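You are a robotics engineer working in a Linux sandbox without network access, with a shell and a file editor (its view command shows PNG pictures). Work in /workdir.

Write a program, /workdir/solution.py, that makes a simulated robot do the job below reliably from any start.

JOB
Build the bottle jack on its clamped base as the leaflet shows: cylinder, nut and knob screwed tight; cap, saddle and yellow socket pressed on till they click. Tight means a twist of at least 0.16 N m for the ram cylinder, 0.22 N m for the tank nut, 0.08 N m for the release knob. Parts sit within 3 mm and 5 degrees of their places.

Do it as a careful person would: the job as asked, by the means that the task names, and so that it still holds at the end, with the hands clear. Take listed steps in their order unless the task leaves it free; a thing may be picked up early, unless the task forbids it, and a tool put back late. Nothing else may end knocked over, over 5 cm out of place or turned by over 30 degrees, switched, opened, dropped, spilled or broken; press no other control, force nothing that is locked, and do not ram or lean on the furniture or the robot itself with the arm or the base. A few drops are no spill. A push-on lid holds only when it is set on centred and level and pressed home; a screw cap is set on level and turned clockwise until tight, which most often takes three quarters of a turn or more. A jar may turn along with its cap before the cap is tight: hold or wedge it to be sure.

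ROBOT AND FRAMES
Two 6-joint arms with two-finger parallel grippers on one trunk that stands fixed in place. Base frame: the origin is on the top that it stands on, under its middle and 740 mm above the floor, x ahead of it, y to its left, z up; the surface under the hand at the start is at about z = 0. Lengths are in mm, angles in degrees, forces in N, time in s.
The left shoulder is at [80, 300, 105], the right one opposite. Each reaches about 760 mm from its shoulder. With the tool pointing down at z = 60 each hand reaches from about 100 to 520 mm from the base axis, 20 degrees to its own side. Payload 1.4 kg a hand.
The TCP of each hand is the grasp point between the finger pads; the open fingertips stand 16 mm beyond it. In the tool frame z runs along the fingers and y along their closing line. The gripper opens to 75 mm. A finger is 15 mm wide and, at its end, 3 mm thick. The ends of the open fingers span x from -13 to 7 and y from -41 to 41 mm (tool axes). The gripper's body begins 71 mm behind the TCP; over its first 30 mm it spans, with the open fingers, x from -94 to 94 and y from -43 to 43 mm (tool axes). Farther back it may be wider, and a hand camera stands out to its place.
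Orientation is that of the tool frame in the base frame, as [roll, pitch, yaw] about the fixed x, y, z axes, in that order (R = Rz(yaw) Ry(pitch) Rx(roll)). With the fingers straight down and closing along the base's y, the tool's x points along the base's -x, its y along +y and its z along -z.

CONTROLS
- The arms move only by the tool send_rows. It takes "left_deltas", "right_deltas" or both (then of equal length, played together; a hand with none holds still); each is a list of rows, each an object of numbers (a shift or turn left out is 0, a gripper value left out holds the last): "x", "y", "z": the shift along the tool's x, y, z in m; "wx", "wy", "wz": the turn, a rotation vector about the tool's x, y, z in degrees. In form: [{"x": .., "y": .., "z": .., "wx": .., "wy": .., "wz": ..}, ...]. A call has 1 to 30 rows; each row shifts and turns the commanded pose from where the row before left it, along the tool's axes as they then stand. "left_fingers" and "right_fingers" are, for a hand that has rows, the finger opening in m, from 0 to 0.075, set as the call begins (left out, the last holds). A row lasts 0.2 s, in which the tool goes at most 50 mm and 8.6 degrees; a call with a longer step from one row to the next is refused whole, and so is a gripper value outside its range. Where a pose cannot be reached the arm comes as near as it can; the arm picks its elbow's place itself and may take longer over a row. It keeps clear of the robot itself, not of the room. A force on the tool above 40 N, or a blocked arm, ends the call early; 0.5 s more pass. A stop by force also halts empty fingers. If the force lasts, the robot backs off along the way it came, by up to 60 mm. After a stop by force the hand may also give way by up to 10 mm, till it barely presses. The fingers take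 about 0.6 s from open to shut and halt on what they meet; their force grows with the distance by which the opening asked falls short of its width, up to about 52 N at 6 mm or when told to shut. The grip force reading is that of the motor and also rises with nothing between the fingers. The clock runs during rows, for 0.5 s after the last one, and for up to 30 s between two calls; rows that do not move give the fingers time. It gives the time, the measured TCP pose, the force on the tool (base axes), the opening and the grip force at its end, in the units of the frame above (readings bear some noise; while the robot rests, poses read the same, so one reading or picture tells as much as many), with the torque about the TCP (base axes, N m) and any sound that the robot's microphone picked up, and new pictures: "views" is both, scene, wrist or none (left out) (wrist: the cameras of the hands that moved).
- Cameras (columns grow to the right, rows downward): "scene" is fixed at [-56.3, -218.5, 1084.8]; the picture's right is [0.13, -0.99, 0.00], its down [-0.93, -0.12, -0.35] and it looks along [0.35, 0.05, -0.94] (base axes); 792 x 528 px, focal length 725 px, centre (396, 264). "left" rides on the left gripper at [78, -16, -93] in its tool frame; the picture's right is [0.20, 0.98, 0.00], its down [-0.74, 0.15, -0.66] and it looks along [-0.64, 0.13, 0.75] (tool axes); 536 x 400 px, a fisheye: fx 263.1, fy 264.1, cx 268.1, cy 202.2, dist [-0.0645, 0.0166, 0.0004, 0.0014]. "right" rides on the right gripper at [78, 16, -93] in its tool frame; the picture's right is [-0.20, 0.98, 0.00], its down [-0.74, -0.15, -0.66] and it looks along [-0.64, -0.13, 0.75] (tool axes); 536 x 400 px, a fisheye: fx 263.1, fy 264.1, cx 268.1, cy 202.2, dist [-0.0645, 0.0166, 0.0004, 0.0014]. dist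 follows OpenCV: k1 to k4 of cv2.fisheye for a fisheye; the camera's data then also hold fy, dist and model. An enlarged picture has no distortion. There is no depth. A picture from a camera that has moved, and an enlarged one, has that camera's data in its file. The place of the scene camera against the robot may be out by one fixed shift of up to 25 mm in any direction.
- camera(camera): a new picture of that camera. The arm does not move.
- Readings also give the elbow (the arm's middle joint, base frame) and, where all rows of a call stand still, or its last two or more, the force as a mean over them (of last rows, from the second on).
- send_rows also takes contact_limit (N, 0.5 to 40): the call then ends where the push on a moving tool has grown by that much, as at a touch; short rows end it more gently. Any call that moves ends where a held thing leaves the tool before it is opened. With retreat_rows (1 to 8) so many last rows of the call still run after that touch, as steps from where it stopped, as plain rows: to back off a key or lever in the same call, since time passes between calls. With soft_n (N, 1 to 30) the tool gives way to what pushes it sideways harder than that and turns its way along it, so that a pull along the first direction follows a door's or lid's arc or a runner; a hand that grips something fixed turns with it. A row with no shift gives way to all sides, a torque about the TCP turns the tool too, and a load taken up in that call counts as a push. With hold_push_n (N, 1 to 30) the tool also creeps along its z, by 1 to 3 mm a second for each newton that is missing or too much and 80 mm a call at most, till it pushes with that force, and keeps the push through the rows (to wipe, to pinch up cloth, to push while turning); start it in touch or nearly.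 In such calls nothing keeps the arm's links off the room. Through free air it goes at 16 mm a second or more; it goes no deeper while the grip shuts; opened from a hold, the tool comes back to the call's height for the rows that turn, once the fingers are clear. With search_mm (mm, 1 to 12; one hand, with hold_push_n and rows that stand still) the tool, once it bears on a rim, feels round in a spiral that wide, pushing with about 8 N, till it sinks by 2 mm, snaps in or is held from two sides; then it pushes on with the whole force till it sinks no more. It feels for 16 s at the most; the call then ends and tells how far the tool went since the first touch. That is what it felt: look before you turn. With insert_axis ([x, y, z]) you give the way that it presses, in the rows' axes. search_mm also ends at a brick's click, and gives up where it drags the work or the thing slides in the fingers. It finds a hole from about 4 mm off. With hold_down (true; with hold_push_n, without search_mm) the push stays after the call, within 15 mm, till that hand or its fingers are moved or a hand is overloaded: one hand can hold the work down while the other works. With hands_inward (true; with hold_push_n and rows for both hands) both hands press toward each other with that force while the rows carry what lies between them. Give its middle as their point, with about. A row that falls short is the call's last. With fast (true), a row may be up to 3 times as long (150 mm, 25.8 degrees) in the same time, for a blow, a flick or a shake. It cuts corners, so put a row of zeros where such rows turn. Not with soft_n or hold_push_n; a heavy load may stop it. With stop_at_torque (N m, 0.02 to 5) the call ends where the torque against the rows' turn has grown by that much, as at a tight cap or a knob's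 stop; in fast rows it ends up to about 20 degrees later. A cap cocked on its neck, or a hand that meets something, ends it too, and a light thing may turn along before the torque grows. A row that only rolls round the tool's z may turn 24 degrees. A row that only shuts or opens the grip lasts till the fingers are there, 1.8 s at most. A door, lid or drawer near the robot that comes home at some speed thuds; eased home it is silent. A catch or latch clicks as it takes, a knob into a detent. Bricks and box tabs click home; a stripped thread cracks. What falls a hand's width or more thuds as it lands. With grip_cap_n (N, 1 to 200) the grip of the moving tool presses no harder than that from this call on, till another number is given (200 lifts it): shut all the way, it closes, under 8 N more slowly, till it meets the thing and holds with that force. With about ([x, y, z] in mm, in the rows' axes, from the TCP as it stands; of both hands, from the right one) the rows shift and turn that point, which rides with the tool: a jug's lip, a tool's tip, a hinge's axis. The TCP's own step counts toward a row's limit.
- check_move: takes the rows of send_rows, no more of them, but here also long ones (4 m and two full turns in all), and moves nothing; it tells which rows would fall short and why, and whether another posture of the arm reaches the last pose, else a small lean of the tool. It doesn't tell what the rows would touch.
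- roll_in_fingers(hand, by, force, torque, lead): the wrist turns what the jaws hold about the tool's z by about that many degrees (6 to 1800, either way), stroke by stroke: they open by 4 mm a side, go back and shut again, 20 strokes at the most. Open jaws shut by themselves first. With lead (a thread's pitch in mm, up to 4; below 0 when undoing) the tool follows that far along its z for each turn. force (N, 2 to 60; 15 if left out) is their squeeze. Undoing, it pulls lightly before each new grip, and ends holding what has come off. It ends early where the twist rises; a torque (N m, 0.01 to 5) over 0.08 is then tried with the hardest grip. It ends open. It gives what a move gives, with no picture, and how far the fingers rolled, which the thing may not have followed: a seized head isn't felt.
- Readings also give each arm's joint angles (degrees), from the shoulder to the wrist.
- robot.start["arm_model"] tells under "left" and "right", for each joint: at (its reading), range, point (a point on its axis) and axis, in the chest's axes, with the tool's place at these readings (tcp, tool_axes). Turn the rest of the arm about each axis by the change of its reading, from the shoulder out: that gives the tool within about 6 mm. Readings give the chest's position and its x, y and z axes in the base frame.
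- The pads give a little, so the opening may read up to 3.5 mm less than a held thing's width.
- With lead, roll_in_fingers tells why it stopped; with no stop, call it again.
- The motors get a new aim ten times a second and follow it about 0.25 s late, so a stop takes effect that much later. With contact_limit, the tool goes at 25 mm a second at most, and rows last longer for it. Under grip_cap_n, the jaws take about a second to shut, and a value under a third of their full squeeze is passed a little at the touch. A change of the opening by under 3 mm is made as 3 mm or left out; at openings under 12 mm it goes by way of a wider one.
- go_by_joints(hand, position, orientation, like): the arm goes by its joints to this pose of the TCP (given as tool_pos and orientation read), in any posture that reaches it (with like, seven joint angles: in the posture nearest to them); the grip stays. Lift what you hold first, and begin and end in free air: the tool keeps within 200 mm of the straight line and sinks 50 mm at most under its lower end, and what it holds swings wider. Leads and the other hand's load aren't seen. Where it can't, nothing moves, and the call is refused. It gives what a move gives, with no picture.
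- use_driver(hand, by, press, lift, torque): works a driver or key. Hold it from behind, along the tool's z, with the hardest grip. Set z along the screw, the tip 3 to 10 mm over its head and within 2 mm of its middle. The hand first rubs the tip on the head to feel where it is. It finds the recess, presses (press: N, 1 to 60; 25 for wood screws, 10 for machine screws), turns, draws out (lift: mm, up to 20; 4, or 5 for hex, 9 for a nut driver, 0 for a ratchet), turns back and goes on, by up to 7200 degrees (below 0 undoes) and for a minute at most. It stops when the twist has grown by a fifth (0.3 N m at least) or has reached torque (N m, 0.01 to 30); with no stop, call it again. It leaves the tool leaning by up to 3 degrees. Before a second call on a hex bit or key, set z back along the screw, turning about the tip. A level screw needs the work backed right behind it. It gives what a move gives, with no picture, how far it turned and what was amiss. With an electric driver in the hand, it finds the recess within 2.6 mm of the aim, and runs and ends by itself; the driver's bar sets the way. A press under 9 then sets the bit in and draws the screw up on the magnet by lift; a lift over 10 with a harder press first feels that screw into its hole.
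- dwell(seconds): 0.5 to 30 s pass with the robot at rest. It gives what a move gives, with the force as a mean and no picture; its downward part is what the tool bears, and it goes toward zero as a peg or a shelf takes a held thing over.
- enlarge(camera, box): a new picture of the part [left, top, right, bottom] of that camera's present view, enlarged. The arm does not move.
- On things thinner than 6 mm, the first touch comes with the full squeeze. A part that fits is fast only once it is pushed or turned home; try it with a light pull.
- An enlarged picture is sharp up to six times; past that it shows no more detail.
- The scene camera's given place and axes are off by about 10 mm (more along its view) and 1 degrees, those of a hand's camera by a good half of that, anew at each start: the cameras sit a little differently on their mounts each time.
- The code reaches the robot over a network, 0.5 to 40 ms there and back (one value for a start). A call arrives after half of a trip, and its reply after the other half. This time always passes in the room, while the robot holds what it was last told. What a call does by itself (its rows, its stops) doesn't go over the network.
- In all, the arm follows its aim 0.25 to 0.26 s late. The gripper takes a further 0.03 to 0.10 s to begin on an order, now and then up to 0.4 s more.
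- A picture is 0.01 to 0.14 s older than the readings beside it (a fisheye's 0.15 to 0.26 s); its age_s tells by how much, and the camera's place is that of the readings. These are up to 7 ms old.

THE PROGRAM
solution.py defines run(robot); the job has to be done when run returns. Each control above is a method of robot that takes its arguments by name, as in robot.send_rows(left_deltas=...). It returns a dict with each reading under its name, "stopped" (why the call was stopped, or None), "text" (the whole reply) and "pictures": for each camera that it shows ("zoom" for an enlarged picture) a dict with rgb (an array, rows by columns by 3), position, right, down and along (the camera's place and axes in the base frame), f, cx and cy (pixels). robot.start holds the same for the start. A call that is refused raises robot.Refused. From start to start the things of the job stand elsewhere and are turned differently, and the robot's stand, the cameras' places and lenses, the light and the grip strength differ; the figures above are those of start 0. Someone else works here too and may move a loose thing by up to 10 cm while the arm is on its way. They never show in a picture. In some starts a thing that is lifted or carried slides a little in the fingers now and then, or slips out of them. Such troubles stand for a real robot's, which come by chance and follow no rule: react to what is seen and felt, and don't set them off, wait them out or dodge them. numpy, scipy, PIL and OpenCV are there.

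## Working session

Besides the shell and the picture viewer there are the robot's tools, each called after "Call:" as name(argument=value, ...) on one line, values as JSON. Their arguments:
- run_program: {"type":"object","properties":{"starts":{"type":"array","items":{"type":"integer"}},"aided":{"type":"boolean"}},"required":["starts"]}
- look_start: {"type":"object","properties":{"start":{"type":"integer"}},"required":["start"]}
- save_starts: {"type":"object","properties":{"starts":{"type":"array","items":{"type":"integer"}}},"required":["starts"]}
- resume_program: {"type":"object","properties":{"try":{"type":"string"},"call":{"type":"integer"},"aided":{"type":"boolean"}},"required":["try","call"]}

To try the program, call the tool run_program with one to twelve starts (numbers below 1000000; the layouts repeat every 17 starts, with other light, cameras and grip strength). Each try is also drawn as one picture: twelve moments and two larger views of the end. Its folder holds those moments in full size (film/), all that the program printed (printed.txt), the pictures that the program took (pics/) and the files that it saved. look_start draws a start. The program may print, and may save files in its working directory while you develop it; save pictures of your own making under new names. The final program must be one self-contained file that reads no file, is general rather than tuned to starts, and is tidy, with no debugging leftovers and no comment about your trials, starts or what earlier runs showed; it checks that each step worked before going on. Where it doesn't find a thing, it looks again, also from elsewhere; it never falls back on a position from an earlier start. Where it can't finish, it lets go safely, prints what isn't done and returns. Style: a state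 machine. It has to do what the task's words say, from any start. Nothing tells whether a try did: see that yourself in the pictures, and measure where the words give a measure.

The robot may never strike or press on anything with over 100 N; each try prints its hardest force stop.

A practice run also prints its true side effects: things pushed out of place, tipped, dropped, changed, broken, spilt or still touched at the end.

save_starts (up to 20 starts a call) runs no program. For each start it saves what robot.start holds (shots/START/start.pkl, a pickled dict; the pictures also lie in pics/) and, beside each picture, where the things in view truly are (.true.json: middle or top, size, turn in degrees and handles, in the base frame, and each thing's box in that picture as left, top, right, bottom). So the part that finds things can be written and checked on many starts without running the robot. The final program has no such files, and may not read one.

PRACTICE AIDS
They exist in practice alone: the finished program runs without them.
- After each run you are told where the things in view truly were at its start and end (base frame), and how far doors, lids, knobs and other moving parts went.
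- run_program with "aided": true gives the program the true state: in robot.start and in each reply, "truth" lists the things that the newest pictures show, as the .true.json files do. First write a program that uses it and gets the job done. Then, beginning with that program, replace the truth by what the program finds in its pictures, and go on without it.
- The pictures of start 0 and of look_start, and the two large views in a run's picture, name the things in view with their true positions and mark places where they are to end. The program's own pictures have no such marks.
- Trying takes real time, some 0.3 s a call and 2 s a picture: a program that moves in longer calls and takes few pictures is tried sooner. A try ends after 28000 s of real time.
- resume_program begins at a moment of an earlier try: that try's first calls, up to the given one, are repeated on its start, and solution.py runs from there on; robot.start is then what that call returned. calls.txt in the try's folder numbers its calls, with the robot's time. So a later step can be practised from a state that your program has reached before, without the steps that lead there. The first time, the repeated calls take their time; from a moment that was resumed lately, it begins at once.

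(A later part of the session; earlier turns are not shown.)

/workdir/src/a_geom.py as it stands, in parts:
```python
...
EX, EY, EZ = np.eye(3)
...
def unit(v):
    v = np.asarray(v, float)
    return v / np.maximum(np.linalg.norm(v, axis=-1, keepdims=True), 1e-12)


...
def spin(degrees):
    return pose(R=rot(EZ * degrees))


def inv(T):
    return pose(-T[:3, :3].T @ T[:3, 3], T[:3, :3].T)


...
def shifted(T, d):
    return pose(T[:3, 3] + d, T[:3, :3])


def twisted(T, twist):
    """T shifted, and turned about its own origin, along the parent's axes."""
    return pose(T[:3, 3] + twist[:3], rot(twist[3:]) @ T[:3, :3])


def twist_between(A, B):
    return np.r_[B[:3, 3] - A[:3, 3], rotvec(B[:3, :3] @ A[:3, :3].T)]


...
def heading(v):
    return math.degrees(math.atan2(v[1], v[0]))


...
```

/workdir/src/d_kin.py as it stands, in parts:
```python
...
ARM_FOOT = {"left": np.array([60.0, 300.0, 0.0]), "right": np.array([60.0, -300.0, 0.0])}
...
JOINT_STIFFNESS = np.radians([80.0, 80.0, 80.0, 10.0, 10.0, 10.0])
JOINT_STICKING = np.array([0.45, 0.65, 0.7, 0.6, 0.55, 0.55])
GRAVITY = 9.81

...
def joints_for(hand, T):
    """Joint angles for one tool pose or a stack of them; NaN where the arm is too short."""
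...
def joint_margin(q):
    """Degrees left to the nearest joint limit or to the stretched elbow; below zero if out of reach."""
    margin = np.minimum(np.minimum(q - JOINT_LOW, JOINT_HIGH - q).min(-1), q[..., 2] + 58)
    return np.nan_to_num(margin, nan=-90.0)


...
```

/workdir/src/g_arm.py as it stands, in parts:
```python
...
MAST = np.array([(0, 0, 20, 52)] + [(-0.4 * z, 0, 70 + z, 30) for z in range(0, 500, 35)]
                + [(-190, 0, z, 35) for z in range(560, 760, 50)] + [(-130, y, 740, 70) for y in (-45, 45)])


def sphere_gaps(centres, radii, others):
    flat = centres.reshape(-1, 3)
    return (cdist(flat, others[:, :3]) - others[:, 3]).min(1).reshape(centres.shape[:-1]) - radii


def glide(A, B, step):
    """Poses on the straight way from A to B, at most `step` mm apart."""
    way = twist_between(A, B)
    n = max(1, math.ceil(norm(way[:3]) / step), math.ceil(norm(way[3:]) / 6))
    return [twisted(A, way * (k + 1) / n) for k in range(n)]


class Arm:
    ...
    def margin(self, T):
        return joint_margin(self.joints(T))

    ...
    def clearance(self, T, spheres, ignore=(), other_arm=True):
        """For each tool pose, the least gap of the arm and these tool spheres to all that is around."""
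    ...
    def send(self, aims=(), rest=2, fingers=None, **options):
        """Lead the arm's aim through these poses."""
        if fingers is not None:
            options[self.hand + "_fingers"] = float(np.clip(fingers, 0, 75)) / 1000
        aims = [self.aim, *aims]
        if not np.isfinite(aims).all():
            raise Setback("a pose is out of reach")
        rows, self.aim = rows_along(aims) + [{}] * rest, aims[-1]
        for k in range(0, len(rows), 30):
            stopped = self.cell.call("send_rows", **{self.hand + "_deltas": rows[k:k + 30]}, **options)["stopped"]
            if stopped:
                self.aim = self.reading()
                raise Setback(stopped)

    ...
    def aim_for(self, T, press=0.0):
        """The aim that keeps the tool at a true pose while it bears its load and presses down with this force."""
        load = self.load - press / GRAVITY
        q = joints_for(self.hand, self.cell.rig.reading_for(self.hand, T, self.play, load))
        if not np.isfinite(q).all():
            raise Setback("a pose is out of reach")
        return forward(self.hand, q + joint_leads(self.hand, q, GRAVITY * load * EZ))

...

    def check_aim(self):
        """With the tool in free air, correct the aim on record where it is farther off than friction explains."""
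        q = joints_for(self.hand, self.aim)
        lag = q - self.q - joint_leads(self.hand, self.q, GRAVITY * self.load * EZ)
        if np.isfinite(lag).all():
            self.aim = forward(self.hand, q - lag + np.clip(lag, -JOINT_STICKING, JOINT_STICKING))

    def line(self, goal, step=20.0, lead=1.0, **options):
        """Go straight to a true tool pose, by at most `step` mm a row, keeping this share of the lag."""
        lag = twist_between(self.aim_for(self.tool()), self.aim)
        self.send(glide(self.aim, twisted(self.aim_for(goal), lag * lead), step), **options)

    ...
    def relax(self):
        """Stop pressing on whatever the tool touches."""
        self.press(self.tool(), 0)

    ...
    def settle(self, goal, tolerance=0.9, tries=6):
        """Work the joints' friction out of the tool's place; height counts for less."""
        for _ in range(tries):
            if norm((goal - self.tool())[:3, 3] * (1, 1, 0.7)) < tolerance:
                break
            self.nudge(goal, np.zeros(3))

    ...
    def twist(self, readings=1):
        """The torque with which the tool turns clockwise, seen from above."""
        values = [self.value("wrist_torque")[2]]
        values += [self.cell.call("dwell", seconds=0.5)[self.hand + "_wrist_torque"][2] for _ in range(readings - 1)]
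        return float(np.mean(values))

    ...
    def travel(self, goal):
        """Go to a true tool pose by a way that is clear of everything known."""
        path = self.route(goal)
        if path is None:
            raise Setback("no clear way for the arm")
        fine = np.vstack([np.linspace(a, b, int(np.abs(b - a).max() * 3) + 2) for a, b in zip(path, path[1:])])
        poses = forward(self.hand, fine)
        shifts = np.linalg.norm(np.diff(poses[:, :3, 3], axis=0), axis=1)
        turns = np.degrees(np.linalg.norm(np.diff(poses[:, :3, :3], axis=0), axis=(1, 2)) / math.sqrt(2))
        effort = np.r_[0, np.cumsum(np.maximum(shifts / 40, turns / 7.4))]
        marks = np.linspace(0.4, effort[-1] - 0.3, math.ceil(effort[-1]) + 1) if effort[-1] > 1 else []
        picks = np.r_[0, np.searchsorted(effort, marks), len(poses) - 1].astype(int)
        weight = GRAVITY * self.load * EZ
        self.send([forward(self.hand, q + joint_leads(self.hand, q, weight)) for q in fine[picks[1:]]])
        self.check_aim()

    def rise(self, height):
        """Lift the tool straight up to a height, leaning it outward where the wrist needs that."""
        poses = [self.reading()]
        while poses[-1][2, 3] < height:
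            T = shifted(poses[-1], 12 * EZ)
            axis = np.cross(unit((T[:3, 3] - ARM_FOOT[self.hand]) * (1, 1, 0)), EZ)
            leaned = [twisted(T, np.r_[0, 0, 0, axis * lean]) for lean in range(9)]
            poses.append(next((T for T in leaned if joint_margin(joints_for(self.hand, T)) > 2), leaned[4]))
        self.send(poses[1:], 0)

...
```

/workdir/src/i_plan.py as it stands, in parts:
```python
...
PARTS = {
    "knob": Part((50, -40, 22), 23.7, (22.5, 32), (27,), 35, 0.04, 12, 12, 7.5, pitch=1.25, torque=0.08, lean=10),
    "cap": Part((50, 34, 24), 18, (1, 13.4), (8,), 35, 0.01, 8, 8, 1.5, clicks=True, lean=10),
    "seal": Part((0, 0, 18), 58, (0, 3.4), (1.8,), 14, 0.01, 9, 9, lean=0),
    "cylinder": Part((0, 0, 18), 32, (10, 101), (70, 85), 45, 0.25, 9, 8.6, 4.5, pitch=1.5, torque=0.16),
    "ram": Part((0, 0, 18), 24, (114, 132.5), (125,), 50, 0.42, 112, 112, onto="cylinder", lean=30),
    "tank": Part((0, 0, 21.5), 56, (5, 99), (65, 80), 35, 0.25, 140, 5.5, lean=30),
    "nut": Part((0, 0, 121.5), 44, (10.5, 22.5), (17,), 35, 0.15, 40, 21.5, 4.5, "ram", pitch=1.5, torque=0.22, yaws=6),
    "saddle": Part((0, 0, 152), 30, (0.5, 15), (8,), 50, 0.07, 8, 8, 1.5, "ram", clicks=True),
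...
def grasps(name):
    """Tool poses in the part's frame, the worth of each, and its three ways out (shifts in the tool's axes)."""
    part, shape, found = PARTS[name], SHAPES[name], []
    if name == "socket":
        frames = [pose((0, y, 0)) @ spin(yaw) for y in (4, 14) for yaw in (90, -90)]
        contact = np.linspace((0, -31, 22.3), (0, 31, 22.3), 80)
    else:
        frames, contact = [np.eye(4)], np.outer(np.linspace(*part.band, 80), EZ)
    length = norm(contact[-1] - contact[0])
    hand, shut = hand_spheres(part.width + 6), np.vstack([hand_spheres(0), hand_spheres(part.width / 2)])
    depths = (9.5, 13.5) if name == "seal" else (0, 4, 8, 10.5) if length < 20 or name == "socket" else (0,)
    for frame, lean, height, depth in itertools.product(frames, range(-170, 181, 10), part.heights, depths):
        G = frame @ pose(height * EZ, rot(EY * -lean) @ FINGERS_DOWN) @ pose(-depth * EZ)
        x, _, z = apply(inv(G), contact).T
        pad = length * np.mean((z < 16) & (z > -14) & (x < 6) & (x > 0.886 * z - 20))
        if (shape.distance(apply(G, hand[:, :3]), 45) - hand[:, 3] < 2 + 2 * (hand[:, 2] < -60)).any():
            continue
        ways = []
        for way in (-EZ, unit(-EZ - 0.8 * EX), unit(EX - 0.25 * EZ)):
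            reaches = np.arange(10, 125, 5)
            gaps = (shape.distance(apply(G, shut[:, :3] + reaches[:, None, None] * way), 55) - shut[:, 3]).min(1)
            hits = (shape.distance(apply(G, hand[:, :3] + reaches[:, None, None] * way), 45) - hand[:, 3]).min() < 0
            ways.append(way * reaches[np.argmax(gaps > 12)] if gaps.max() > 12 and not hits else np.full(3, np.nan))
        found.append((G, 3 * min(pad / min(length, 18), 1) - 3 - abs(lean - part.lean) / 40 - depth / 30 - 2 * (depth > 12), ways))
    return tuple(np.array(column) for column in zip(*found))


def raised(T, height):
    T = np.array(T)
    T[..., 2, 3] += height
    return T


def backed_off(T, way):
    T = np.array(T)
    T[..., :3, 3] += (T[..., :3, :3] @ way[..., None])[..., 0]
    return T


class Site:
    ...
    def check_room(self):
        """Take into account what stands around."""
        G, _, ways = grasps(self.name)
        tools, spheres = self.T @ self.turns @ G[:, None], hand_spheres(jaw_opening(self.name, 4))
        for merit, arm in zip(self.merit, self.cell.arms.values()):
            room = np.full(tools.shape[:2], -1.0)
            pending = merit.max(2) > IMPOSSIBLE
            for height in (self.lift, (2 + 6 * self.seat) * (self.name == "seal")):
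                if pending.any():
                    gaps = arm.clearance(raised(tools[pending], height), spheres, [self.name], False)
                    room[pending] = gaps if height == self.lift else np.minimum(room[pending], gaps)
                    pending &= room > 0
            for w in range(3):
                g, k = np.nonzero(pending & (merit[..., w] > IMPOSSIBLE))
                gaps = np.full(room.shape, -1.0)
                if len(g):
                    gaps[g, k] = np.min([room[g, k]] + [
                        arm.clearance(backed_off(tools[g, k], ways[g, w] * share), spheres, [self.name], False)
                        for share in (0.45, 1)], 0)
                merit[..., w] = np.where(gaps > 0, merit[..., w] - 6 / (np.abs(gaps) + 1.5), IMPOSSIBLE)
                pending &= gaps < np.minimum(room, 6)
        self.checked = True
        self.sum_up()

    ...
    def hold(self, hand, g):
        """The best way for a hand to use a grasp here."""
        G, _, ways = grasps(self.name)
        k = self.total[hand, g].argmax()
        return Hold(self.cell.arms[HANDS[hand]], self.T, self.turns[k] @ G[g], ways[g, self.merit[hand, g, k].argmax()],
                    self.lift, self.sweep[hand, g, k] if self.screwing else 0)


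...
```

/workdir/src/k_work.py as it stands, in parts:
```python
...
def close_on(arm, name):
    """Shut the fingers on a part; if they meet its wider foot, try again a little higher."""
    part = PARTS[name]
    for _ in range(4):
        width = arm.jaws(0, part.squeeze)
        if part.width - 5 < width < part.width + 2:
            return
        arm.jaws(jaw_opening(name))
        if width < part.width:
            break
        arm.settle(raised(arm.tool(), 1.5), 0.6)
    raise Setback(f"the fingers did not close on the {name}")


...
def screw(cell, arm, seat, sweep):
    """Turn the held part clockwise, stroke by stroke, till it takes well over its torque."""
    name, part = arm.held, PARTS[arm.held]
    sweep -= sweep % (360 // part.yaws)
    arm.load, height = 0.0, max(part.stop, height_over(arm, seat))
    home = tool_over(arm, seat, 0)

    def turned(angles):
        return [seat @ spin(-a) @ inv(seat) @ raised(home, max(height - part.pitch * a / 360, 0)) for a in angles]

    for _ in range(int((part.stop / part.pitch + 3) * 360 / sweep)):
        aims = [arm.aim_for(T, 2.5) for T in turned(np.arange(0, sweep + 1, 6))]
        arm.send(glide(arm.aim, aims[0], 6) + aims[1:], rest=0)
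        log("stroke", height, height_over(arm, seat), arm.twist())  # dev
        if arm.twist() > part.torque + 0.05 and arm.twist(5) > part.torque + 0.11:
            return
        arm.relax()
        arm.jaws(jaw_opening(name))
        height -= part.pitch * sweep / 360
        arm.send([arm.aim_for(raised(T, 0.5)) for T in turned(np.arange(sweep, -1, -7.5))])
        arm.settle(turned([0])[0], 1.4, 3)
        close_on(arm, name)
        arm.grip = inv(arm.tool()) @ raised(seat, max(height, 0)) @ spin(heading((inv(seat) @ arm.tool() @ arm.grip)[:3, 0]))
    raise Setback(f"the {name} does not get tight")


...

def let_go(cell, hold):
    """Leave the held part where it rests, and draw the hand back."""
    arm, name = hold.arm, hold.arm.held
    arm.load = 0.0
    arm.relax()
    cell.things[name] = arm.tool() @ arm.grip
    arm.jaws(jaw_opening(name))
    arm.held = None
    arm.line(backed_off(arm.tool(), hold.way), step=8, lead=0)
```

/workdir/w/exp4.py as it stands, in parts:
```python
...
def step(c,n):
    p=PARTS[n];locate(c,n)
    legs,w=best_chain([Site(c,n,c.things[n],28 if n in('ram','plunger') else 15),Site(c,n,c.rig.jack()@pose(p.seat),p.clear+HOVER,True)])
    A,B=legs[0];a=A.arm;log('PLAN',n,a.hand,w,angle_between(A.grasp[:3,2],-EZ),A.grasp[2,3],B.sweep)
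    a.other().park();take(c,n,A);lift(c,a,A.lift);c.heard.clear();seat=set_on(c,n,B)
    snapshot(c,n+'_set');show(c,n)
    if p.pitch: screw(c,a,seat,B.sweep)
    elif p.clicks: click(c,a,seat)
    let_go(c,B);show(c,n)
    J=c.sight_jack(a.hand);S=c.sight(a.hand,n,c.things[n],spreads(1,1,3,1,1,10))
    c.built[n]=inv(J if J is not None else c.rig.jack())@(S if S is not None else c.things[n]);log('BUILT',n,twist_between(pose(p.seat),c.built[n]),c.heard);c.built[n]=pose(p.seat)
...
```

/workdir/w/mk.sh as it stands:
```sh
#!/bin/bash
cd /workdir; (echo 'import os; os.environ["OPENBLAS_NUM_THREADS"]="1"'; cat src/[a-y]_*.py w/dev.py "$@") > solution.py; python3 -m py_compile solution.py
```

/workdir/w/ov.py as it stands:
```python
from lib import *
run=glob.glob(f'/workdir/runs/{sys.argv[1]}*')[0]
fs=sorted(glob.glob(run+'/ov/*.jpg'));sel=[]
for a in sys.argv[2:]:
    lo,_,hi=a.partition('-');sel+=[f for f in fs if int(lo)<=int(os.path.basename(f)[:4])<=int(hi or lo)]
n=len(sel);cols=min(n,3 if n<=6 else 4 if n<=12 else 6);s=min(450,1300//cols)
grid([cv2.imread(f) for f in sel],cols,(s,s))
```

```bash
cd /workdir
python3 - <<'E'
p='src/d_kin.py';s=open(p).read()
s=s.replace('JOINT_STICKING = np.array([0.45, 0.65, 0.7, 0.6, 0.55, 0.55])\n','')
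open(p,'w').write(s)
p='src/g_arm.py';s=open(p).read()
a=s.index('    def check_aim(');b=s.index('    def line(')
s=s[:a]+'''    def forget_lag(self, share):
        """Draw the aim on record toward the reading, since the robot shifts its own aim when it grips."""
        self.aim = twisted(self.aim, share * twist_between(self.aim, self.aim_for(self.tool())))

'''+s[b:]
s=s.replace('self.check_aim()','self.forget_lag(0.3)')
s=s.replace('''        if not np.isfinite(aims).all():
            raise''','''        margins = joint_margin(joints_for(self.hand, np.array(aims)))
        if margins.min() < min(-2, margins[0] - 0.5):
            raise''')
s=s.replace('''    def rise(self''','''    def withdraw(self):
        """Draw the hand back from whatever it is close to, by the straight way that leaves most room."""
        tool, spheres, options = self.tool(), self.spheres(), []
        inward = unit((ARM_FOOT[self.hand] - tool[:3, 3]) * (1, 1, 0))
        for way in [tool[:3, :3] @ way for way in WAYS_OUT] + [EZ, unit(EZ + inward), unit(EZ - inward)]:
            poses = np.array([shifted(tool, way * reach) for reach in range(0, 130, 5)])
            margins = self.margin(poses)
            poses = poses[np.minimum.accumulate(margins) >= min(1, margins[0])]
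            gaps = self.clearance(poses, spheres)
            merits = np.minimum(gaps, 18) + 8 * np.minimum(np.minimum.accumulate(gaps), 3) - 0.1 * np.arange(len(poses))
            options.append((merits.max(), poses[merits.argmax()]))
        self.line(max(options, key=lambda option: option[0])[1], step=8, lead=0.5)

    def rise(self''')
s=s.replace('''def sphere_gaps(''','''WAYS_OUT = unit([(0, 0, -1), (-0.8, 0, -1), (1, 0, -0.25)])


def sphere_gaps(''').replace("for y in (-45, 45)])\n\n\nWAYS","for y in (-45, 45)])\nWAYS")
open(p,'w').write(s)
p='src/i_plan.py';s=open(p).read()
s=s.replace("for way in (-EZ, unit(-EZ - 0.8 * EX), unit(EX - 0.25 * EZ)):","for way in WAYS_OUT:")
s=s.replace('''for height in (self.lift, (2 + 6 * self.seat) * (self.name == "seal")):''','''for height in (self.lift, lowest):''')
s=s.replace('''        for merit, arm in zip(self.merit, self.cell.arms.values()):
            room =''','''        lowest = 2 + 6 * self.seat if self.name == "seal" else -3 * (self.seat and PARTS[self.name].clicks)
        for merit, arm in zip(self.merit, self.cell.arms.values()):
            room =''')
s=s.replace('18, (1, 13.4), (8,), 35','18, (1, 13.4), (8, 10.5), 35')
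open(p,'w').write(s)
p='src/k_work.py';s=open(p).read()
s=s.replace('''        if part.width - 5 < width < part.width + 2:
            return
''','''        arm.forget_lag(1)
        if part.width - 5 < width < part.width + 2:
            return
''')
s=s.replace('''        if arm.twist() > part.torque + 0.05 and arm.twist(5) > part.torque + 0.11:
            return
        arm.relax()
''','''        tight = arm.twist() > part.torque + 0.05 and arm.twist(5) > part.torque + 0.11
        arm.relax()
''')
s=s.replace('''        arm.settle(turned([0])[0], 1.4, 3)
''','''        if tight:
            return
        arm.settle(turned([0])[0], 1.4, 3)
''')
s=s.replace('''        arm.grip = inv(arm.tool()) @ raised(seat, max(height, 0)) @ spin(heading((inv(seat) @ arm.tool() @ arm.grip)[:3, 0]))
''','')
s=s.replace('''        arm.send([arm.aim_for(raised(T, 0.5)) for T in turned(np.arange(sweep, -1, -7.5))])
''','''        aims = [arm.aim_for(raised(T, 0.5)) for T in turned(np.arange(sweep, -1, -7.5))]
        arm.send(glide(arm.aim, aims[1], 6) + aims[2:], rest=1)
''')
s=s.replace("    arm.line(backed_off(arm.tool(), hold.way), step=8, lead=0)\n","    arm.withdraw()\n")
s=s.replace('''def let_go(cell, hold):''','''def let_go(cell, arm):''').replace("    arm, name = hold.arm, hold.arm.held\n","    name = arm.held\n")
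open(p,'w').write(s)
p='w/exp4.py';s=open(p).read()
s=s.replace('let_go(c,B)','let_go(c,a)')
open(p,'w').write(s)
E
echo "RESUME=None;STEPS=list(PARTS)[1:]" > w/cfg.py; w/mk.sh w/exp4.py w/cfg.py
```

```text
(no output)
```

Call:
run_program(starts=[0,4,2], aided=true)

```text
start 0: the program ran to its end; ended at 530 s after 353 calls; force stops 0; side effects: none; picture: runs/016_start0/film.png
truly, at the start (base frame, mm): tank seal middle [282.0, -246.0, 14.0], turned -81.0 degrees; jack ram middle [345.0, 170.0, 77.0], turned -59.0 degrees; oil tank middle [410.0, 345.0, 50.0], turned -23.0 degrees; pump plunger middle [295.0, 140.0, 36.0], turned -59.0 degrees; overload valve cap middle [285.0, -39.0, 8.0], turned 4.0 degrees; release knob middle [260.0, -119.0, 17.0], turned 131.0 degrees; ram cylinder middle [442.0, -23.0, 56.0], turned 68.0 degrees; tank nut middle [113.0, 35.0, 12.0], turned -74.0 degrees; jack saddle middle [210.0, -67.0, 8.0], turned 104.0 degrees; handle socket middle [484.0, 89.0, 16.0], turned -169.0 degrees; valve stand middle [430.0, -200.0, 11.0], turned -90.0 degrees; tube rack middle [351.0, 174.0, 13.0], turned -59.0 degrees; seal rest middle [282.0, -246.0, 6.0], turned -81.0 degrees; leaflet middle [599.0, -386.0, 133.0], turned -84.0 degrees
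truly, at the end (base frame, mm): tank seal middle [375.0, 36.0, 20.0], turned -14.0 degrees; jack ram middle [374.0, 36.0, 89.0], turned -73.0 degrees; oil tank middle [375.0, 36.0, 72.0], turned -74.0 degrees; pump plunger middle [295.0, 140.0, 36.0], turned -59.0 degrees; overload valve cap middle [408.0, -14.0, 32.0], turned 106.0 degrees; release knob middle [260.0, -119.0, 17.0], turned 131.0 degrees; ram cylinder middle [374.0, 36.0, 74.0], turned 92.0 degrees; tank nut middle [113.0, 35.0, 12.0], turned -74.0 degrees; jack saddle middle [210.0, -67.0, 8.0], turned 104.0 degrees; handle socket middle [484.0, 89.0, 16.0], turned -169.0 degrees; tube rack middle [351.0, 173.0, 13.0], turned -59.0 degrees; seal rest middle [282.0, -246.0, 6.0], turned -81.0 degrees; valve stand middle [430.0, -200.0, 11.0], turned -90.0 degrees

start 4: the program ran to its end; ended at 540 s after 364 calls; force stops 0; side effects: none; picture: runs/016_start4/film.png
truly, at the start (base frame, mm): tank seal middle [169.0, -168.0, 14.0], turned -93.0 degrees; jack ram middle [399.0, 313.0, 77.0], turned -91.0 degrees; oil tank middle [161.0, 176.0, 50.0], turned -74.0 degrees; pump plunger middle [341.0, 314.0, 36.0], turned -91.0 degrees; overload valve cap middle [476.0, 182.0, 8.0], turned 10.0 degrees; release knob middle [519.0, -110.0, 17.0], turned 119.0 degrees; ram cylinder middle [169.0, 437.0, 56.0], turned 34.0 degrees; tank nut middle [244.0, 327.0, 12.0], turned 95.0 degrees; jack saddle middle [264.0, -317.0, 8.0], turned 95.0 degrees; handle socket middle [305.0, -93.0, 16.0], turned 53.0 degrees; tube rack middle [406.0, 313.0, 13.0], turned -91.0 degrees; valve stand middle [430.0, -100.0, 11.0], turned -90.0 degrees; leaflet middle [659.0, -187.0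, 133.0], turned -88.0 degrees; seal rest middle [169.0, -168.0, 6.0], turned -93.0 degrees
truly, at the end (base frame, mm): jack ram middle [374.0, 136.0, 89.0], turned -119.0 degrees; pump plunger middle [341.0, 314.0, 36.0], turned -91.0 degrees; overload valve cap middle [408.0, 86.0, 32.0], turned 60.0 degrees; release knob middle [519.0, -110.0, 17.0], turned 119.0 degrees; ram cylinder middle [374.0, 136.0, 74.0], turned 30.0 degrees; tank nut middle [244.0, 327.0, 12.0], turned 95.0 degrees; jack saddle middle [264.0, -317.0, 8.0], turned 95.0 degrees; handle socket middle [305.0, -93.0, 16.0], turned 53.0 degrees; tube rack middle [406.0, 313.0, 13.0], turned -91.0 degrees; seal rest middle [169.0, -168.0, 6.0], turned -93.0 degrees

start 2: the program ran to its end; ended at 391 s after 239 calls; force stops 0; side effects: none; picture: runs/016_start2/film.png
truly, at the start (base frame, mm): tank seal middle [327.0, -514.0, 14.0], turned -126.0 degrees; jack ram middle [404.0, -8.0, 77.0], turned -83.0 degrees; oil tank middle [140.0, -20.0, 50.0], turned -29.0 degrees; pump plunger middle [347.0, -15.0, 36.0], turned -83.0 degrees; overload valve cap middle [273.0, -151.0, 8.0], turned -21.0 degrees; release knob middle [233.0, -250.0, 17.0], turned 106.0 degrees; ram cylinder middle [409.0, 101.0, 56.0], turned 14.0 degrees; tank nut middle [331.0, 147.0, 12.0], turned 109.0 degrees; jack saddle middle [120.0, -479.0, 8.0], turned 13.0 degrees; handle socket middle [304.0, -382.0, 16.0], turned 128.0 degrees; valve stand middle [430.0, -400.0, 11.0], turned -90.0 degrees; leaflet middle [591.0, -453.0, 133.0], turned -93.0 degrees; seal rest middle [327.0, -514.0, 6.0], turned -126.0 degrees; tube rack middle [411.0, -7.0, 13.0], turned -83.0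 degrees
truly, at the end (base frame, mm): tank seal middle [374.0, -163.0, 20.0], turned -14.0 degrees; jack ram middle [404.0, -8.0, 77.0], turned -83.0 degrees; oil tank middle [140.0, -20.0, 50.0], turned -29.0 degrees; pump plunger middle [347.0, -15.0, 36.0], turned -83.0 degrees; overload valve cap middle [408.0, -214.0, 32.0], turned -29.0 degrees; release knob middle [233.0, -250.0, 17.0], turned 106.0 degrees; ram cylinder middle [374.0, -164.0, 74.0], turned 16.0 degrees; tank nut middle [331.0, 147.0, 12.0], turned 109.0 degrees; jack saddle middle [120.0, -479.0, 8.0], turned 13.0 degrees; handle socket middle [304.0, -382.0, 16.0], turned 128.0 degrees; tube rack middle [411.0, -7.0, 13.0], turned -83.0 degrees; valve stand middle [430.0, -400.0, 11.0], turned -90.0 degrees; seal rest middle [327.0, -514.0, 6.0], turned -126.0 degrees; leaflet middle [591.0, -453.0, 133.0], turned -93.0 degrees
```

```bash
cd /workdir; for r in 016_start0 016_start4 016_start2; do echo $r; w/lg $r | grep -E "PLAN|BUILT|stalled|heard|stopped|Error|Setback:"; done
```

```text
016_start0
45 PLAN cap right -3.33 0.0 18.5 0
78 stalled [0.39 0.86 1.13] -0.0
82 > r 4 135.8 [50.3 34. 24.1] tilt [0. -0.1] F [1.7 2.2 11.] L [-12.7 -4.1 -31.3] Tz 0.04 w 17.0 30.5 heard: snap
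88 BUILT cap [-0.25 -0.08 -0.32 -0.36 0.12 -165.37] ['snap']
90 PLAN seal right -3.01 0.0 11.3 0
121 stalled [-0.19 0.48 7.64] 6.19
128 BUILT seal [2.25 3.29 4.24 2.12 -0.07 75.24] []
130 PLAN cylinder left -0.7 20.0 85.0 120
164 stalled [1.87 0.98 4.81] -0.0
235 BUILT cylinder [0.03 -0.35 0.43 -0.35 -2.09 -179.52] []
237 PLAN ram right -2.48 40.0 133.04 0
289 stalled [-1.32 2.26 1.55] -0.0
296 BUILT ram [-0.5 0.48 0.45 0.19 0.02 14.86] []
299 PLAN tank left -0.96 40.0 80.0 0
344 stalled [1.85 1.78 1.69] -0.0
351 BUILT tank [0.44 1.13 0.04 0.11 -0.06 14.93] []
ValueError: not enough values to unpack (expected 3, got 0)
016_start4
44 PLAN cap left -3.1 0.0 18.5 0
80 stalled [1.09 0.09 1.44] -0.0
85 > l 4 134.4 [50.5 33.8 23.5] tilt [-0.1 0.1] F [-1.2 0.5 10.7] L [-5.1 10.8 -30.9] Tz 0.0 w 16.9 30.1 heard: snap
91 BUILT cap [0.1 0.08 0.27 -0.27 0.05 151.22] ['snap']
94 PLAN seal left -2.93 10.0 11.16 0
135 stalled [0.18 0.21 4.47] 2.77
142 BUILT seal [-0.01 -0.3 0.58 0.13 -0.17 44.58] []
144 PLAN cylinder left -0.74 20.0 85.0 120
176 stalled [0.04 1.4 4.49] -0.0
242 BUILT cylinder [0.09 -0.41 0.54 -1.01 1.39 120.16] []
244 PLAN ram left -2.28 30.0 134.09 0
298 stalled [0.69 1.9 0.05] -0.0
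305 BUILT ram [-0.17 1.04 0.57 0.71 -0.06 -30.16] []
307 PLAN tank right -1.07 50.0 80.0 0
354 stalled [-2.09 1.38 1.77] -0.0
361 BUILT tank [-0.37 0.76 0.54 -0.04 -0.26 -0.82] []
ValueError: not enough values to unpack (expected 3, got 0)
016_start2
45 PLAN cap right -2.71 0.0 18.5 0
76 stalled [0.44 -0.66 1.59] -0.0
78 > r 4 135.5 [50.1 33.9 24.8] tilt [-0.2 0.1] F [2.5 0.7 7.8] L [-0.2 1.3 -11.7] Tz 0.0 w 17.0 31.7 heard: snap
84 BUILT cap [0.21 0.02 0.45 0.29 -0.3 59.91] ['snap']
86 PLAN seal right -2.65 0.0 11.3 0
122 stalled [-0.53 0.38 6.31] 4.92
129 BUILT seal [-0.41 0.39 0.36 -0.04 -0. 75.05] []
132 PLAN cylinder right -0.83 30.0 70.0 120
177 stalled [-0.72 1.17 5.4] -0.0
239 BUILT cylinder [-0.5 1.18 0.21 -0.33 0.09 104.42] []
<run_path>.Setback: no clear way for the arm
```

```bash
cd /workdir && w/lg 016_start2 230 240 | cut -c1-150; w/lg 016_start0 119 128;  w/lg 016_start0 | grep SNAP | tail -1;  w/lg 016_start4 | grep SNAP | tail -1; cd w; python3 ov.py 016_start0 121-128 235 289 296
```

```text
230 > r 0 seconds=0.5 378.9 [1.8 -0.7 19.7] tilt [-0.1 0.] F [-2.4 -1.9 2.5] L [-0. 3. -6.6] Tz 0.26 w 31.3 44.1
231 > r 4 380.2 [1.9 -0.8 20.] tilt [-0.1 0.] F [0.8 0.8 0.1] L [0.1 0.1 -0.3] Tz 0.08 w 31.3 44.4
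232 > r 3 cap=200 fingers=0.042 381.6 [2.5 -1.6 19.1] tilt [-0.3 0.1] F [1.5 1.1 0.6] L [0.9 0.4 0.6] Tz 0.04 w 42.2 0.0
233 > r 18 385.7 [-0.2 0.4 19.5] tilt [-0.1 -0.4] F [0.3 -0.6 -0.6] L [-0.5 1. -0.1] Tz -0.04 w 42.2 0.0
234 > r 3 386.8 [0.6 0.9 19.3] tilt [-0.1 -0.4] F [0.8 0.7 0.5] L [-0.5 0.8 0.2] Tz -0.01 w 42.2 0.0
235 > r 3 cap=200 fingers=0.042 387.9 [0.6 0.9 19.3] tilt [-0.1 -0.4] F [-0.3 0.3 0.2] L [-0.5 0.8 0.2] Tz -0.04 w 42.2 0.1
236 > r 10 390.5 [40.3 -41.7 69.1] tilt [-21.2 22.4] F [2. 1.1 0.8] L [0.9 0. 0.6] Tz -0.01 w 42.2 0.0
237 TRUTH cylinder 237 [374.0, -164.0, 74.0] 16.0 0 [18.0, 130.0] {}
238 jack right 0.75 0.8 [0.45 0.51 -0.14 0.03 0.03 -0.05]
239 sight right cylinder 0.84 0.44 [0.03 1.4 -0.59 -0.16 0.64 -0.1]
239 BUILT cylinder [-0.5 1.18 0.21 -0.33 0.09 104.42] []
239 SNAPSHOT ram 239
239 Traceback (most recent call last):
 File "solution.py", line 1696, in run
 snapshot(c,n);step(c,n)
 ~~~~^^^^^
 File "solution.py", line 1680, in step
 p=PARTS[n];locate(c,n)
 ~~~~~~^^^^^
 File "solution.py", line 1671, in locate
 a.travel(V[np.argmin(np.abs(a.joints(V)-a.q).max(1))])
 ~~~~~~~~^^^^^^^^^^^^^^^^^^^^^^^^^^^^^^^^^^^^^^^^^^^^^^
 File "solution.py", line 1017, in travel
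 raise Setback("no clear way for the arm")
<run_path>.Setback: no clear way for the arm

119 > r 3 179.8 [-0.2 0.5 25.4] tilt [-0. -0.3] F [1.8 2.9 3.6] L [0. -0.6 -5.7] Tz 0.02 w 57.1 15.0
119 entered [-0.26 0.29 7.66] [0.03 0.16 17.74]
120 > r 3 180.9 [-0.1 0.7 25.5] tilt [0.1 -0.4] F [2.7 4.5 4.8] L [0. -0.3 -8.1] Tz 0.01 w 57.1 14.1
121 held seal 0.9 0.83 [-0.04 0.04 -0.13 0.09 -0.03 0.]
121 stalled [-0.19 0.48 7.64] 6.19
121 SNAPSHOT seal_set 121
122 TRUTH seal 122 [374.0, 37.0, 27.0] -14.0 0 [25.0, 29.0] {}
123 > r 4 182.4 [0.4 0.4 25.1] tilt [-0. -0.3] F [1. 1.4 0.] L [0.8 -0. 0.3] Tz 0.0 w 57.1 14.5
124 > r 3 cap=200 fingers=0.068 183.7 [0.2 0.5 26.6] tilt [-0. -0.3] F [-2.5 -2.7 -0.7] L [0.3 0.2 -1.3] Tz -0.01 w 68.0 0.1
125 > r 9 186.1 [34.5 34.7 45.7] tilt [0.6 -0.2] F [0.5 0.4 -0.6] L [0.7 -0.4 2.5] Tz -0.03 w 68.0 0.0
126 TRUTH seal 126 [375.0, 36.0, 20.0] -14.0 0 [18.0, 22.0] {}
127 jack right 0.66 0.7 [0.16 -0.02 -0.35 0.01 0.03 -0.05]
128 sight right seal 0.5 0.73 [2.91 -2.08 -2.59 1.21 -1.27 0.66]
128 BUILT seal [2.25 3.29 4.24 2.12 -0.07 75.24] []
128 SNAPSHOT cylinder 128
351 SNAPSHOT nut 351
361 SNAPSHOT nut 361
```

View /workdir/w/t.png

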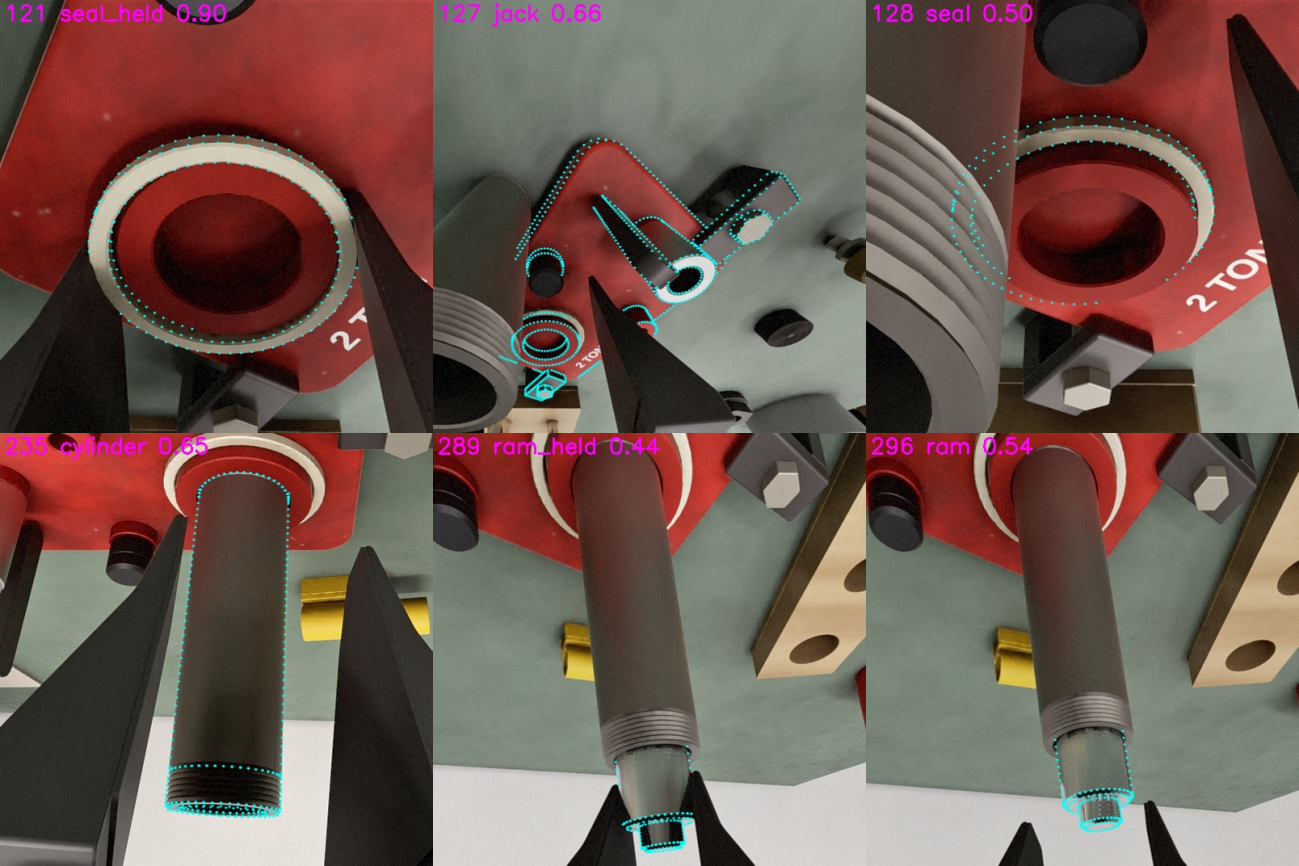

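```bash
cd /workdir && sed -i 's/44, (10.5, 22.5), (17,), 35/44, (10.5, 22.5), (17.5, 19), 35/' src/i_plan.py && echo "RESUME='/workdir/runs/016_start4/state_nut.pkl';STEPS=list(PARTS)[1:]" > w/cfg.py; w/mk.sh w/exp4.py w/cfg.py; cd w; python3 -c "
from lib import *
for n in PARTS:
    G,w,ways=grasps(n);print(n,len(G),w.max().round(2),sorted(set(np.degrees(np.arctan2(G[:,0,2],-G[:,2,2])).round().astype(int).tolist())))
"
```

```text
knob 144 0.0 [-170, -160, -150, -140, -130, -120, -110, -100, -90, -80, -70, -60, -50, -40, -30, -20, -10, 0, 10, 20, 30, 40, 50, 60, 70, 80, 90, 100, 110, 120, 130, 140, 150, 160, 170, 180]
cap 288 0.0 [-170, -160, -150, -140, -130, -120, -110, -100, -90, -80, -70, -60, -50, -40, -30, -20, -10, 0, 10, 20, 30, 40, 50, 60, 70, 80, 90, 100, 110, 120, 130, 140, 150, 160, 170, 180]
seal 72 -0.32 [-170, -160, -150, -140, -130, -120, -110, -100, -90, -80, -70, -60, -50, -40, -30, -20, -10, 0, 10, 20, 30, 40, 50, 60, 70, 80, 90, 100, 110, 120, 130, 140, 150, 160, 170, 180]
cylinder 57 0.0 [-130, -120, -110, -100, -90, -80, -70, -60, -50, -40, -30, -20, -10, 0, 10, 20, 30, 40, 50, 60, 70, 80, 90, 100, 110, 120, 130, 140, 150]
ram 100 0.0 [-120, -110, -100, -90, -80, -70, -60, -50, -40, -30, -20, -10, 0, 10, 20, 30, 40, 50, 60, 70, 80, 90, 100, 110, 120, 130]
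tank 53 0.0 [-120, -110, -100, -90, -80, -70, -60, -50, -40, -30, -20, -10, 0, 10, 20, 30, 40, 50, 60, 70, 80, 90, 100, 110, 120, 130, 140]
nut 23 -1.02 [-40, -30, -20, -10, 0, 10, 20, 30, 40, 50, 60, 70, 80, 90, 100]
saddle 144 0.0 [-170, -160, -150, -140, -130, -120, -110, -100, -90, -80, -70, -60, -50, -40, -30, -20, -10, 0, 10, 20, 30, 40, 50, 60, 70, 80, 90, 100, 110, 120, 130, 140, 150, 160, 170, 180]
plunger 144 0.0 [-170, -160, -150, -140, -130, -120, -110, -100, -90, -80, -70, -60, -50, -40, -30, -20, -10, 0, 10, 20, 30, 40, 50, 60, 70, 80, 90, 100, 110, 120, 130, 140, 150, 160, 170, 180]
socket 568 0.0 [-180, -45, 0, 45, 180]
```

Call:
resume_program(try="016_start4", call=361, aided=true)

```text
start 4: the program ran to its end; ended at 736 s after 108 calls; force stops 0; side effects: none; picture: runs/017_start4/film.png
truly, at the start (base frame, mm): tank seal middle [169.0, -168.0, 14.0], turned -93.0 degrees; jack ram middle [399.0, 313.0, 77.0], turned -91.0 degrees; oil tank middle [161.0, 176.0, 50.0], turned -74.0 degrees; pump plunger middle [341.0, 314.0, 36.0], turned -91.0 degrees; overload valve cap middle [476.0, 182.0, 8.0], turned 10.0 degrees; release knob middle [519.0, -110.0, 17.0], turned 119.0 degrees; ram cylinder middle [169.0, 437.0, 56.0], turned 34.0 degrees; tank nut middle [244.0, 327.0, 12.0], turned 95.0 degrees; jack saddle middle [264.0, -317.0, 8.0], turned 95.0 degrees; handle socket middle [305.0, -93.0, 16.0], turned 53.0 degrees; tube rack middle [406.0, 313.0, 13.0], turned -91.0 degrees; valve stand middle [430.0, -100.0, 11.0], turned -90.0 degrees; leaflet middle [659.0, -187.0, 133.0], turned -88.0 degrees; seal rest middle [169.0, -168.0, 6.0], turned -93.0 degrees
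truly, at the end (base frame, mm): tank seal middle [374.0, 136.0, 20.0], turned -45.0 degrees; jack ram middle [374.0, 136.0, 89.0], turned -119.0 degrees; oil tank middle [375.0, 137.0, 72.0], turned -90.0 degrees; pump plunger middle [341.0, 314.0, 36.0], turned -91.0 degrees; overload valve cap middle [408.0, 86.0, 32.0], turned 60.0 degrees; release knob middle [519.0, -110.0, 17.0], turned 119.0 degrees; ram cylinder middle [374.0, 136.0, 74.0], turned 30.0 degrees; tank nut middle [374.0, 136.0, 133.0], turned -29.0 degrees; jack saddle middle [264.0, -317.0, 8.0], turned 95.0 degrees; handle socket middle [305.0, -93.0, 16.0], turned 53.0 degrees; seal rest middle [169.0, -168.0, 6.0], turned -93.0 degrees; valve stand middle [430.0, -100.0, 11.0], turned -90.0 degrees; tube rack middle [406.0, 313.0, 13.0], turned -91.0 degrees; leaflet middle [659.0, -187.0, 133.0], turned -88.0 degrees
```

```bash
cd /workdir && w/lg 017 | grep -E "PLAN|BUILT|stalled|heard|stopped|Error|Setback:|stroke|TRUTH|SNAP"
```

```text
361 SNAPSHOT nut 361
364 PLAN nut left -2.61 30.0 28.09 120
403 stalled [-0.95 1.66 5.47] -0.0
403 SNAPSHOT nut_set 403
404 TRUTH nut 404 [374.0, 136.0, 138.0] 59.0 0 [126.0, 149.0] {}
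405 stroke 5.47 3.66 0.01
410 stroke 4.97 5.83 -0.02
416 stroke 4.47 4.03 0.06
422 stroke 3.97 3.32 0.04
427 stroke 3.47 3.37 0.05
432 stroke 2.97 2.53 0.08
437 stroke 2.47 1.84 0.09
442 stroke 1.97 2.44 0.1
447 stroke 1.47 -0.29 0.17
453 stroke 0.97 1.06 0.45
464 TRUTH nut 464 [374.0, 136.0, 133.0] -29.0 0 [122.0, 145.0] {}
466 BUILT nut [-0.29 0.98 0.53 0.61 -1.39 179.14] []
466 SNAPSHOT saddle 466
 A,B=legs[0];a=A.arm;log('PLAN',n,a.hand,w,angle_between(A.grasp[:3,2],-EZ),A.grasp[2,3],B.sweep)
IndexError: list index out of range
```

```bash
cd /workdir && w/lg 017 440 466 | grep -v "^ "; cd w; python3 ov.py 017 376-403 465 466
```

```text
440 > l 18 678.5 [-0.3 -0.3 125.2] tilt [-0. -0.1] F [3.4 -1.2 1.6] L [0.7 0.7 -1.2] Tz -0.05 w 59.8 0.2
441 > l 3 cap=35 fingers=0.0 680.6 [0.1 0.2 125.] tilt [-0. -0.1] F [0.2 -0. 0.2] L [-0.2 0.3 -1.] Tz -0.01 w 43.8 30.0
442 > l 22 685.6 [0.5 0.2 124.] tilt [-0.3 -0.3] F [-4.6 0. 1.3] L [-3.1 3.6 -8.3] Tz 0.1 w 43.8 29.6
442 stroke 1.97 2.44 0.1
443 > l 4 686.9 [0.6 0.1 124.5] tilt [-0.4 -0.3] F [-0. -0. 0.5] L [0.4 0.7 -0.5] Tz 0.04 w 43.8 29.9
444 > l 3 cap=200 fingers=0.06 688.2 [0.6 0.2 124.5] tilt [-0.4 -0.3] F [1.4 -0.5 1.1] L [0.3 0.6 -0.5] Tz 0.04 w 59.8 0.0
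445 > l 18 692.4 [-0.8 0.2 122.] tilt [0.1 0.1] F [-0.5 0.7 -0.9] L [0.1 0.4 1.5] Tz -0.04 w 59.8 0.0
446 > l 3 cap=35 fingers=0.0 694.1 [-0.5 0.5 122.2] tilt [0.1 0.1] F [0.6 -0.1 0.4] L [-0.3 0.4 1.3] Tz 0.03 w 43.9 29.9
447 > l 22 699.1 [0.5 0.3 121.3] tilt [0.5 -0.1] F [-4.7 -0.7 0.3] L [-3.5 3.6 -6.1] Tz 0.17 w 43.9 30.1
447 stroke 1.47 -0.29 0.17
448 > l 4 700.4 [0.7 0.6 121.7] tilt [0.5 -0.2] F [-1.6 1. 0.] L [0.4 1.4 -0.4] Tz 0.14 w 43.9 30.3
449 > l 3 cap=200 fingers=0.06 701.7 [0.7 0.8 121.5] tilt [0.5 -0.3] F [1.3 -0. 0.8] L [0.2 1.3 -0.3] Tz 0.0 w 59.8 0.1
450 > l 18 705.9 [-0.6 -2. 123.5] tilt [-0. 0.] F [-0.6 1.9 -1.] L [2. -0.2 -0.5] Tz 0.01 w 59.8 0.1
451 > l 3 707.0 [0.7 0.2 122.9] tilt [0.1 0.] F [-2.1 2.2 -1.2] L [1.6 0.7 -0.8] Tz 0.0 w 59.8 0.2
452 > l 3 cap=35 fingers=0.0 709.1 [-0.1 -0.5 122.9] tilt [0.2 0.1] F [-0.9 1.1 -0.] L [2.2 -0. -0.8] Tz 0.02 w 43.9 29.8
453 > l 22 714.0 [-6.3 -1.8 122.6] tilt [0.8 1.6] F [-1.1 2.6 3.1] L [-1.9 -3.8 -7.2] Tz 0.45 w 49.4 29.2
453 stroke 0.97 1.06 0.45
454 > r 0 seconds=0.5 715.1 [603. -197.1 315.7] tilt [29.1 22.6] F [0. 0.3 0.] L [2.5 1.9 2.9] Tz 0.0 w 66.1 0.0
455 > r 0 seconds=0.5 716.1 [603. -197.1 315.7] tilt [29.1 22.6] F [0.2 -0.1 0.1] L [2.5 1.9 2.9] Tz -0.01 w 66.1 0.1
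456 > r 0 seconds=0.5 717.1 [603. -197.1 315.7] tilt [29.1 22.6] F [0.2 0.1 0.1] L [2.5 1.9 2.9] Tz -0.01 w 66.1 0.0
457 > r 0 seconds=0.5 718.1 [603. -197.1 315.7] tilt [29.1 22.6] F [-0. -0.2 0.3] L [2.5 1.9 2.9] Tz -0.02 w 66.1 0.0
458 > l 4 719.5 [-7.9 -1.7 122.5] tilt [1. 1.8] F [-3.5 0.6 0.2] L [-0.1 -1.4 0.2] Tz 0.25 w 49.2 27.9
459 > l 3 cap=200 fingers=0.06 720.6 [-7.5 0. 123.1] tilt [0.9 1.3] F [-2.6 0.3 -1.2] L [-1.5 -0.9 -0.4] Tz 0.02 w 60.1 0.1
460 > l 17 724.5 [-1.9 1.8 121.9] tilt [-0.4 -0.2] F [-1.6 1.3 -2.] L [-1.2 -0.7 0.5] Tz -0.02 w 60.1 0.1
461 > l 3 725.7 [-1.9 1.8 121.9] tilt [-0.4 -0.2] F [-1.2 1.2 -1.1] L [-0. 0. -0.] Tz 0.0 w 60.1 0.0
462 > l 3 cap=200 fingers=0.06 726.8 [-1.9 1.8 122.] tilt [-0.4 -0.2] F [-1.2 1.1 -0.9] L [-0. 0. -0.1] Tz -0.01 w 60.1 0.0
463 > l 6 728.6 [-0.1 -1.1 180.2] tilt [-13.8 26.6] F [-2. 1.3 -1.1] L [0.2 0.4 -0.6] Tz 0.0 w 60.1 0.0
464 TRUTH nut 464 [374.0, 136.0, 133.0] -29.0 0 [122.0, 145.0] {}
465 jack left 0.77 0.46 [0.38 -0.23 0.3 -0.01 0.06 0.01]
466 sight left nut 0.5 0.9 [-0.82 -1.25 -0.23 0.84 -0.72 -1.42]
466 BUILT nut [-0.29 0.98 0.53 0.61 -1.39 179.14] []
466 SNAPSHOT saddle 466
```

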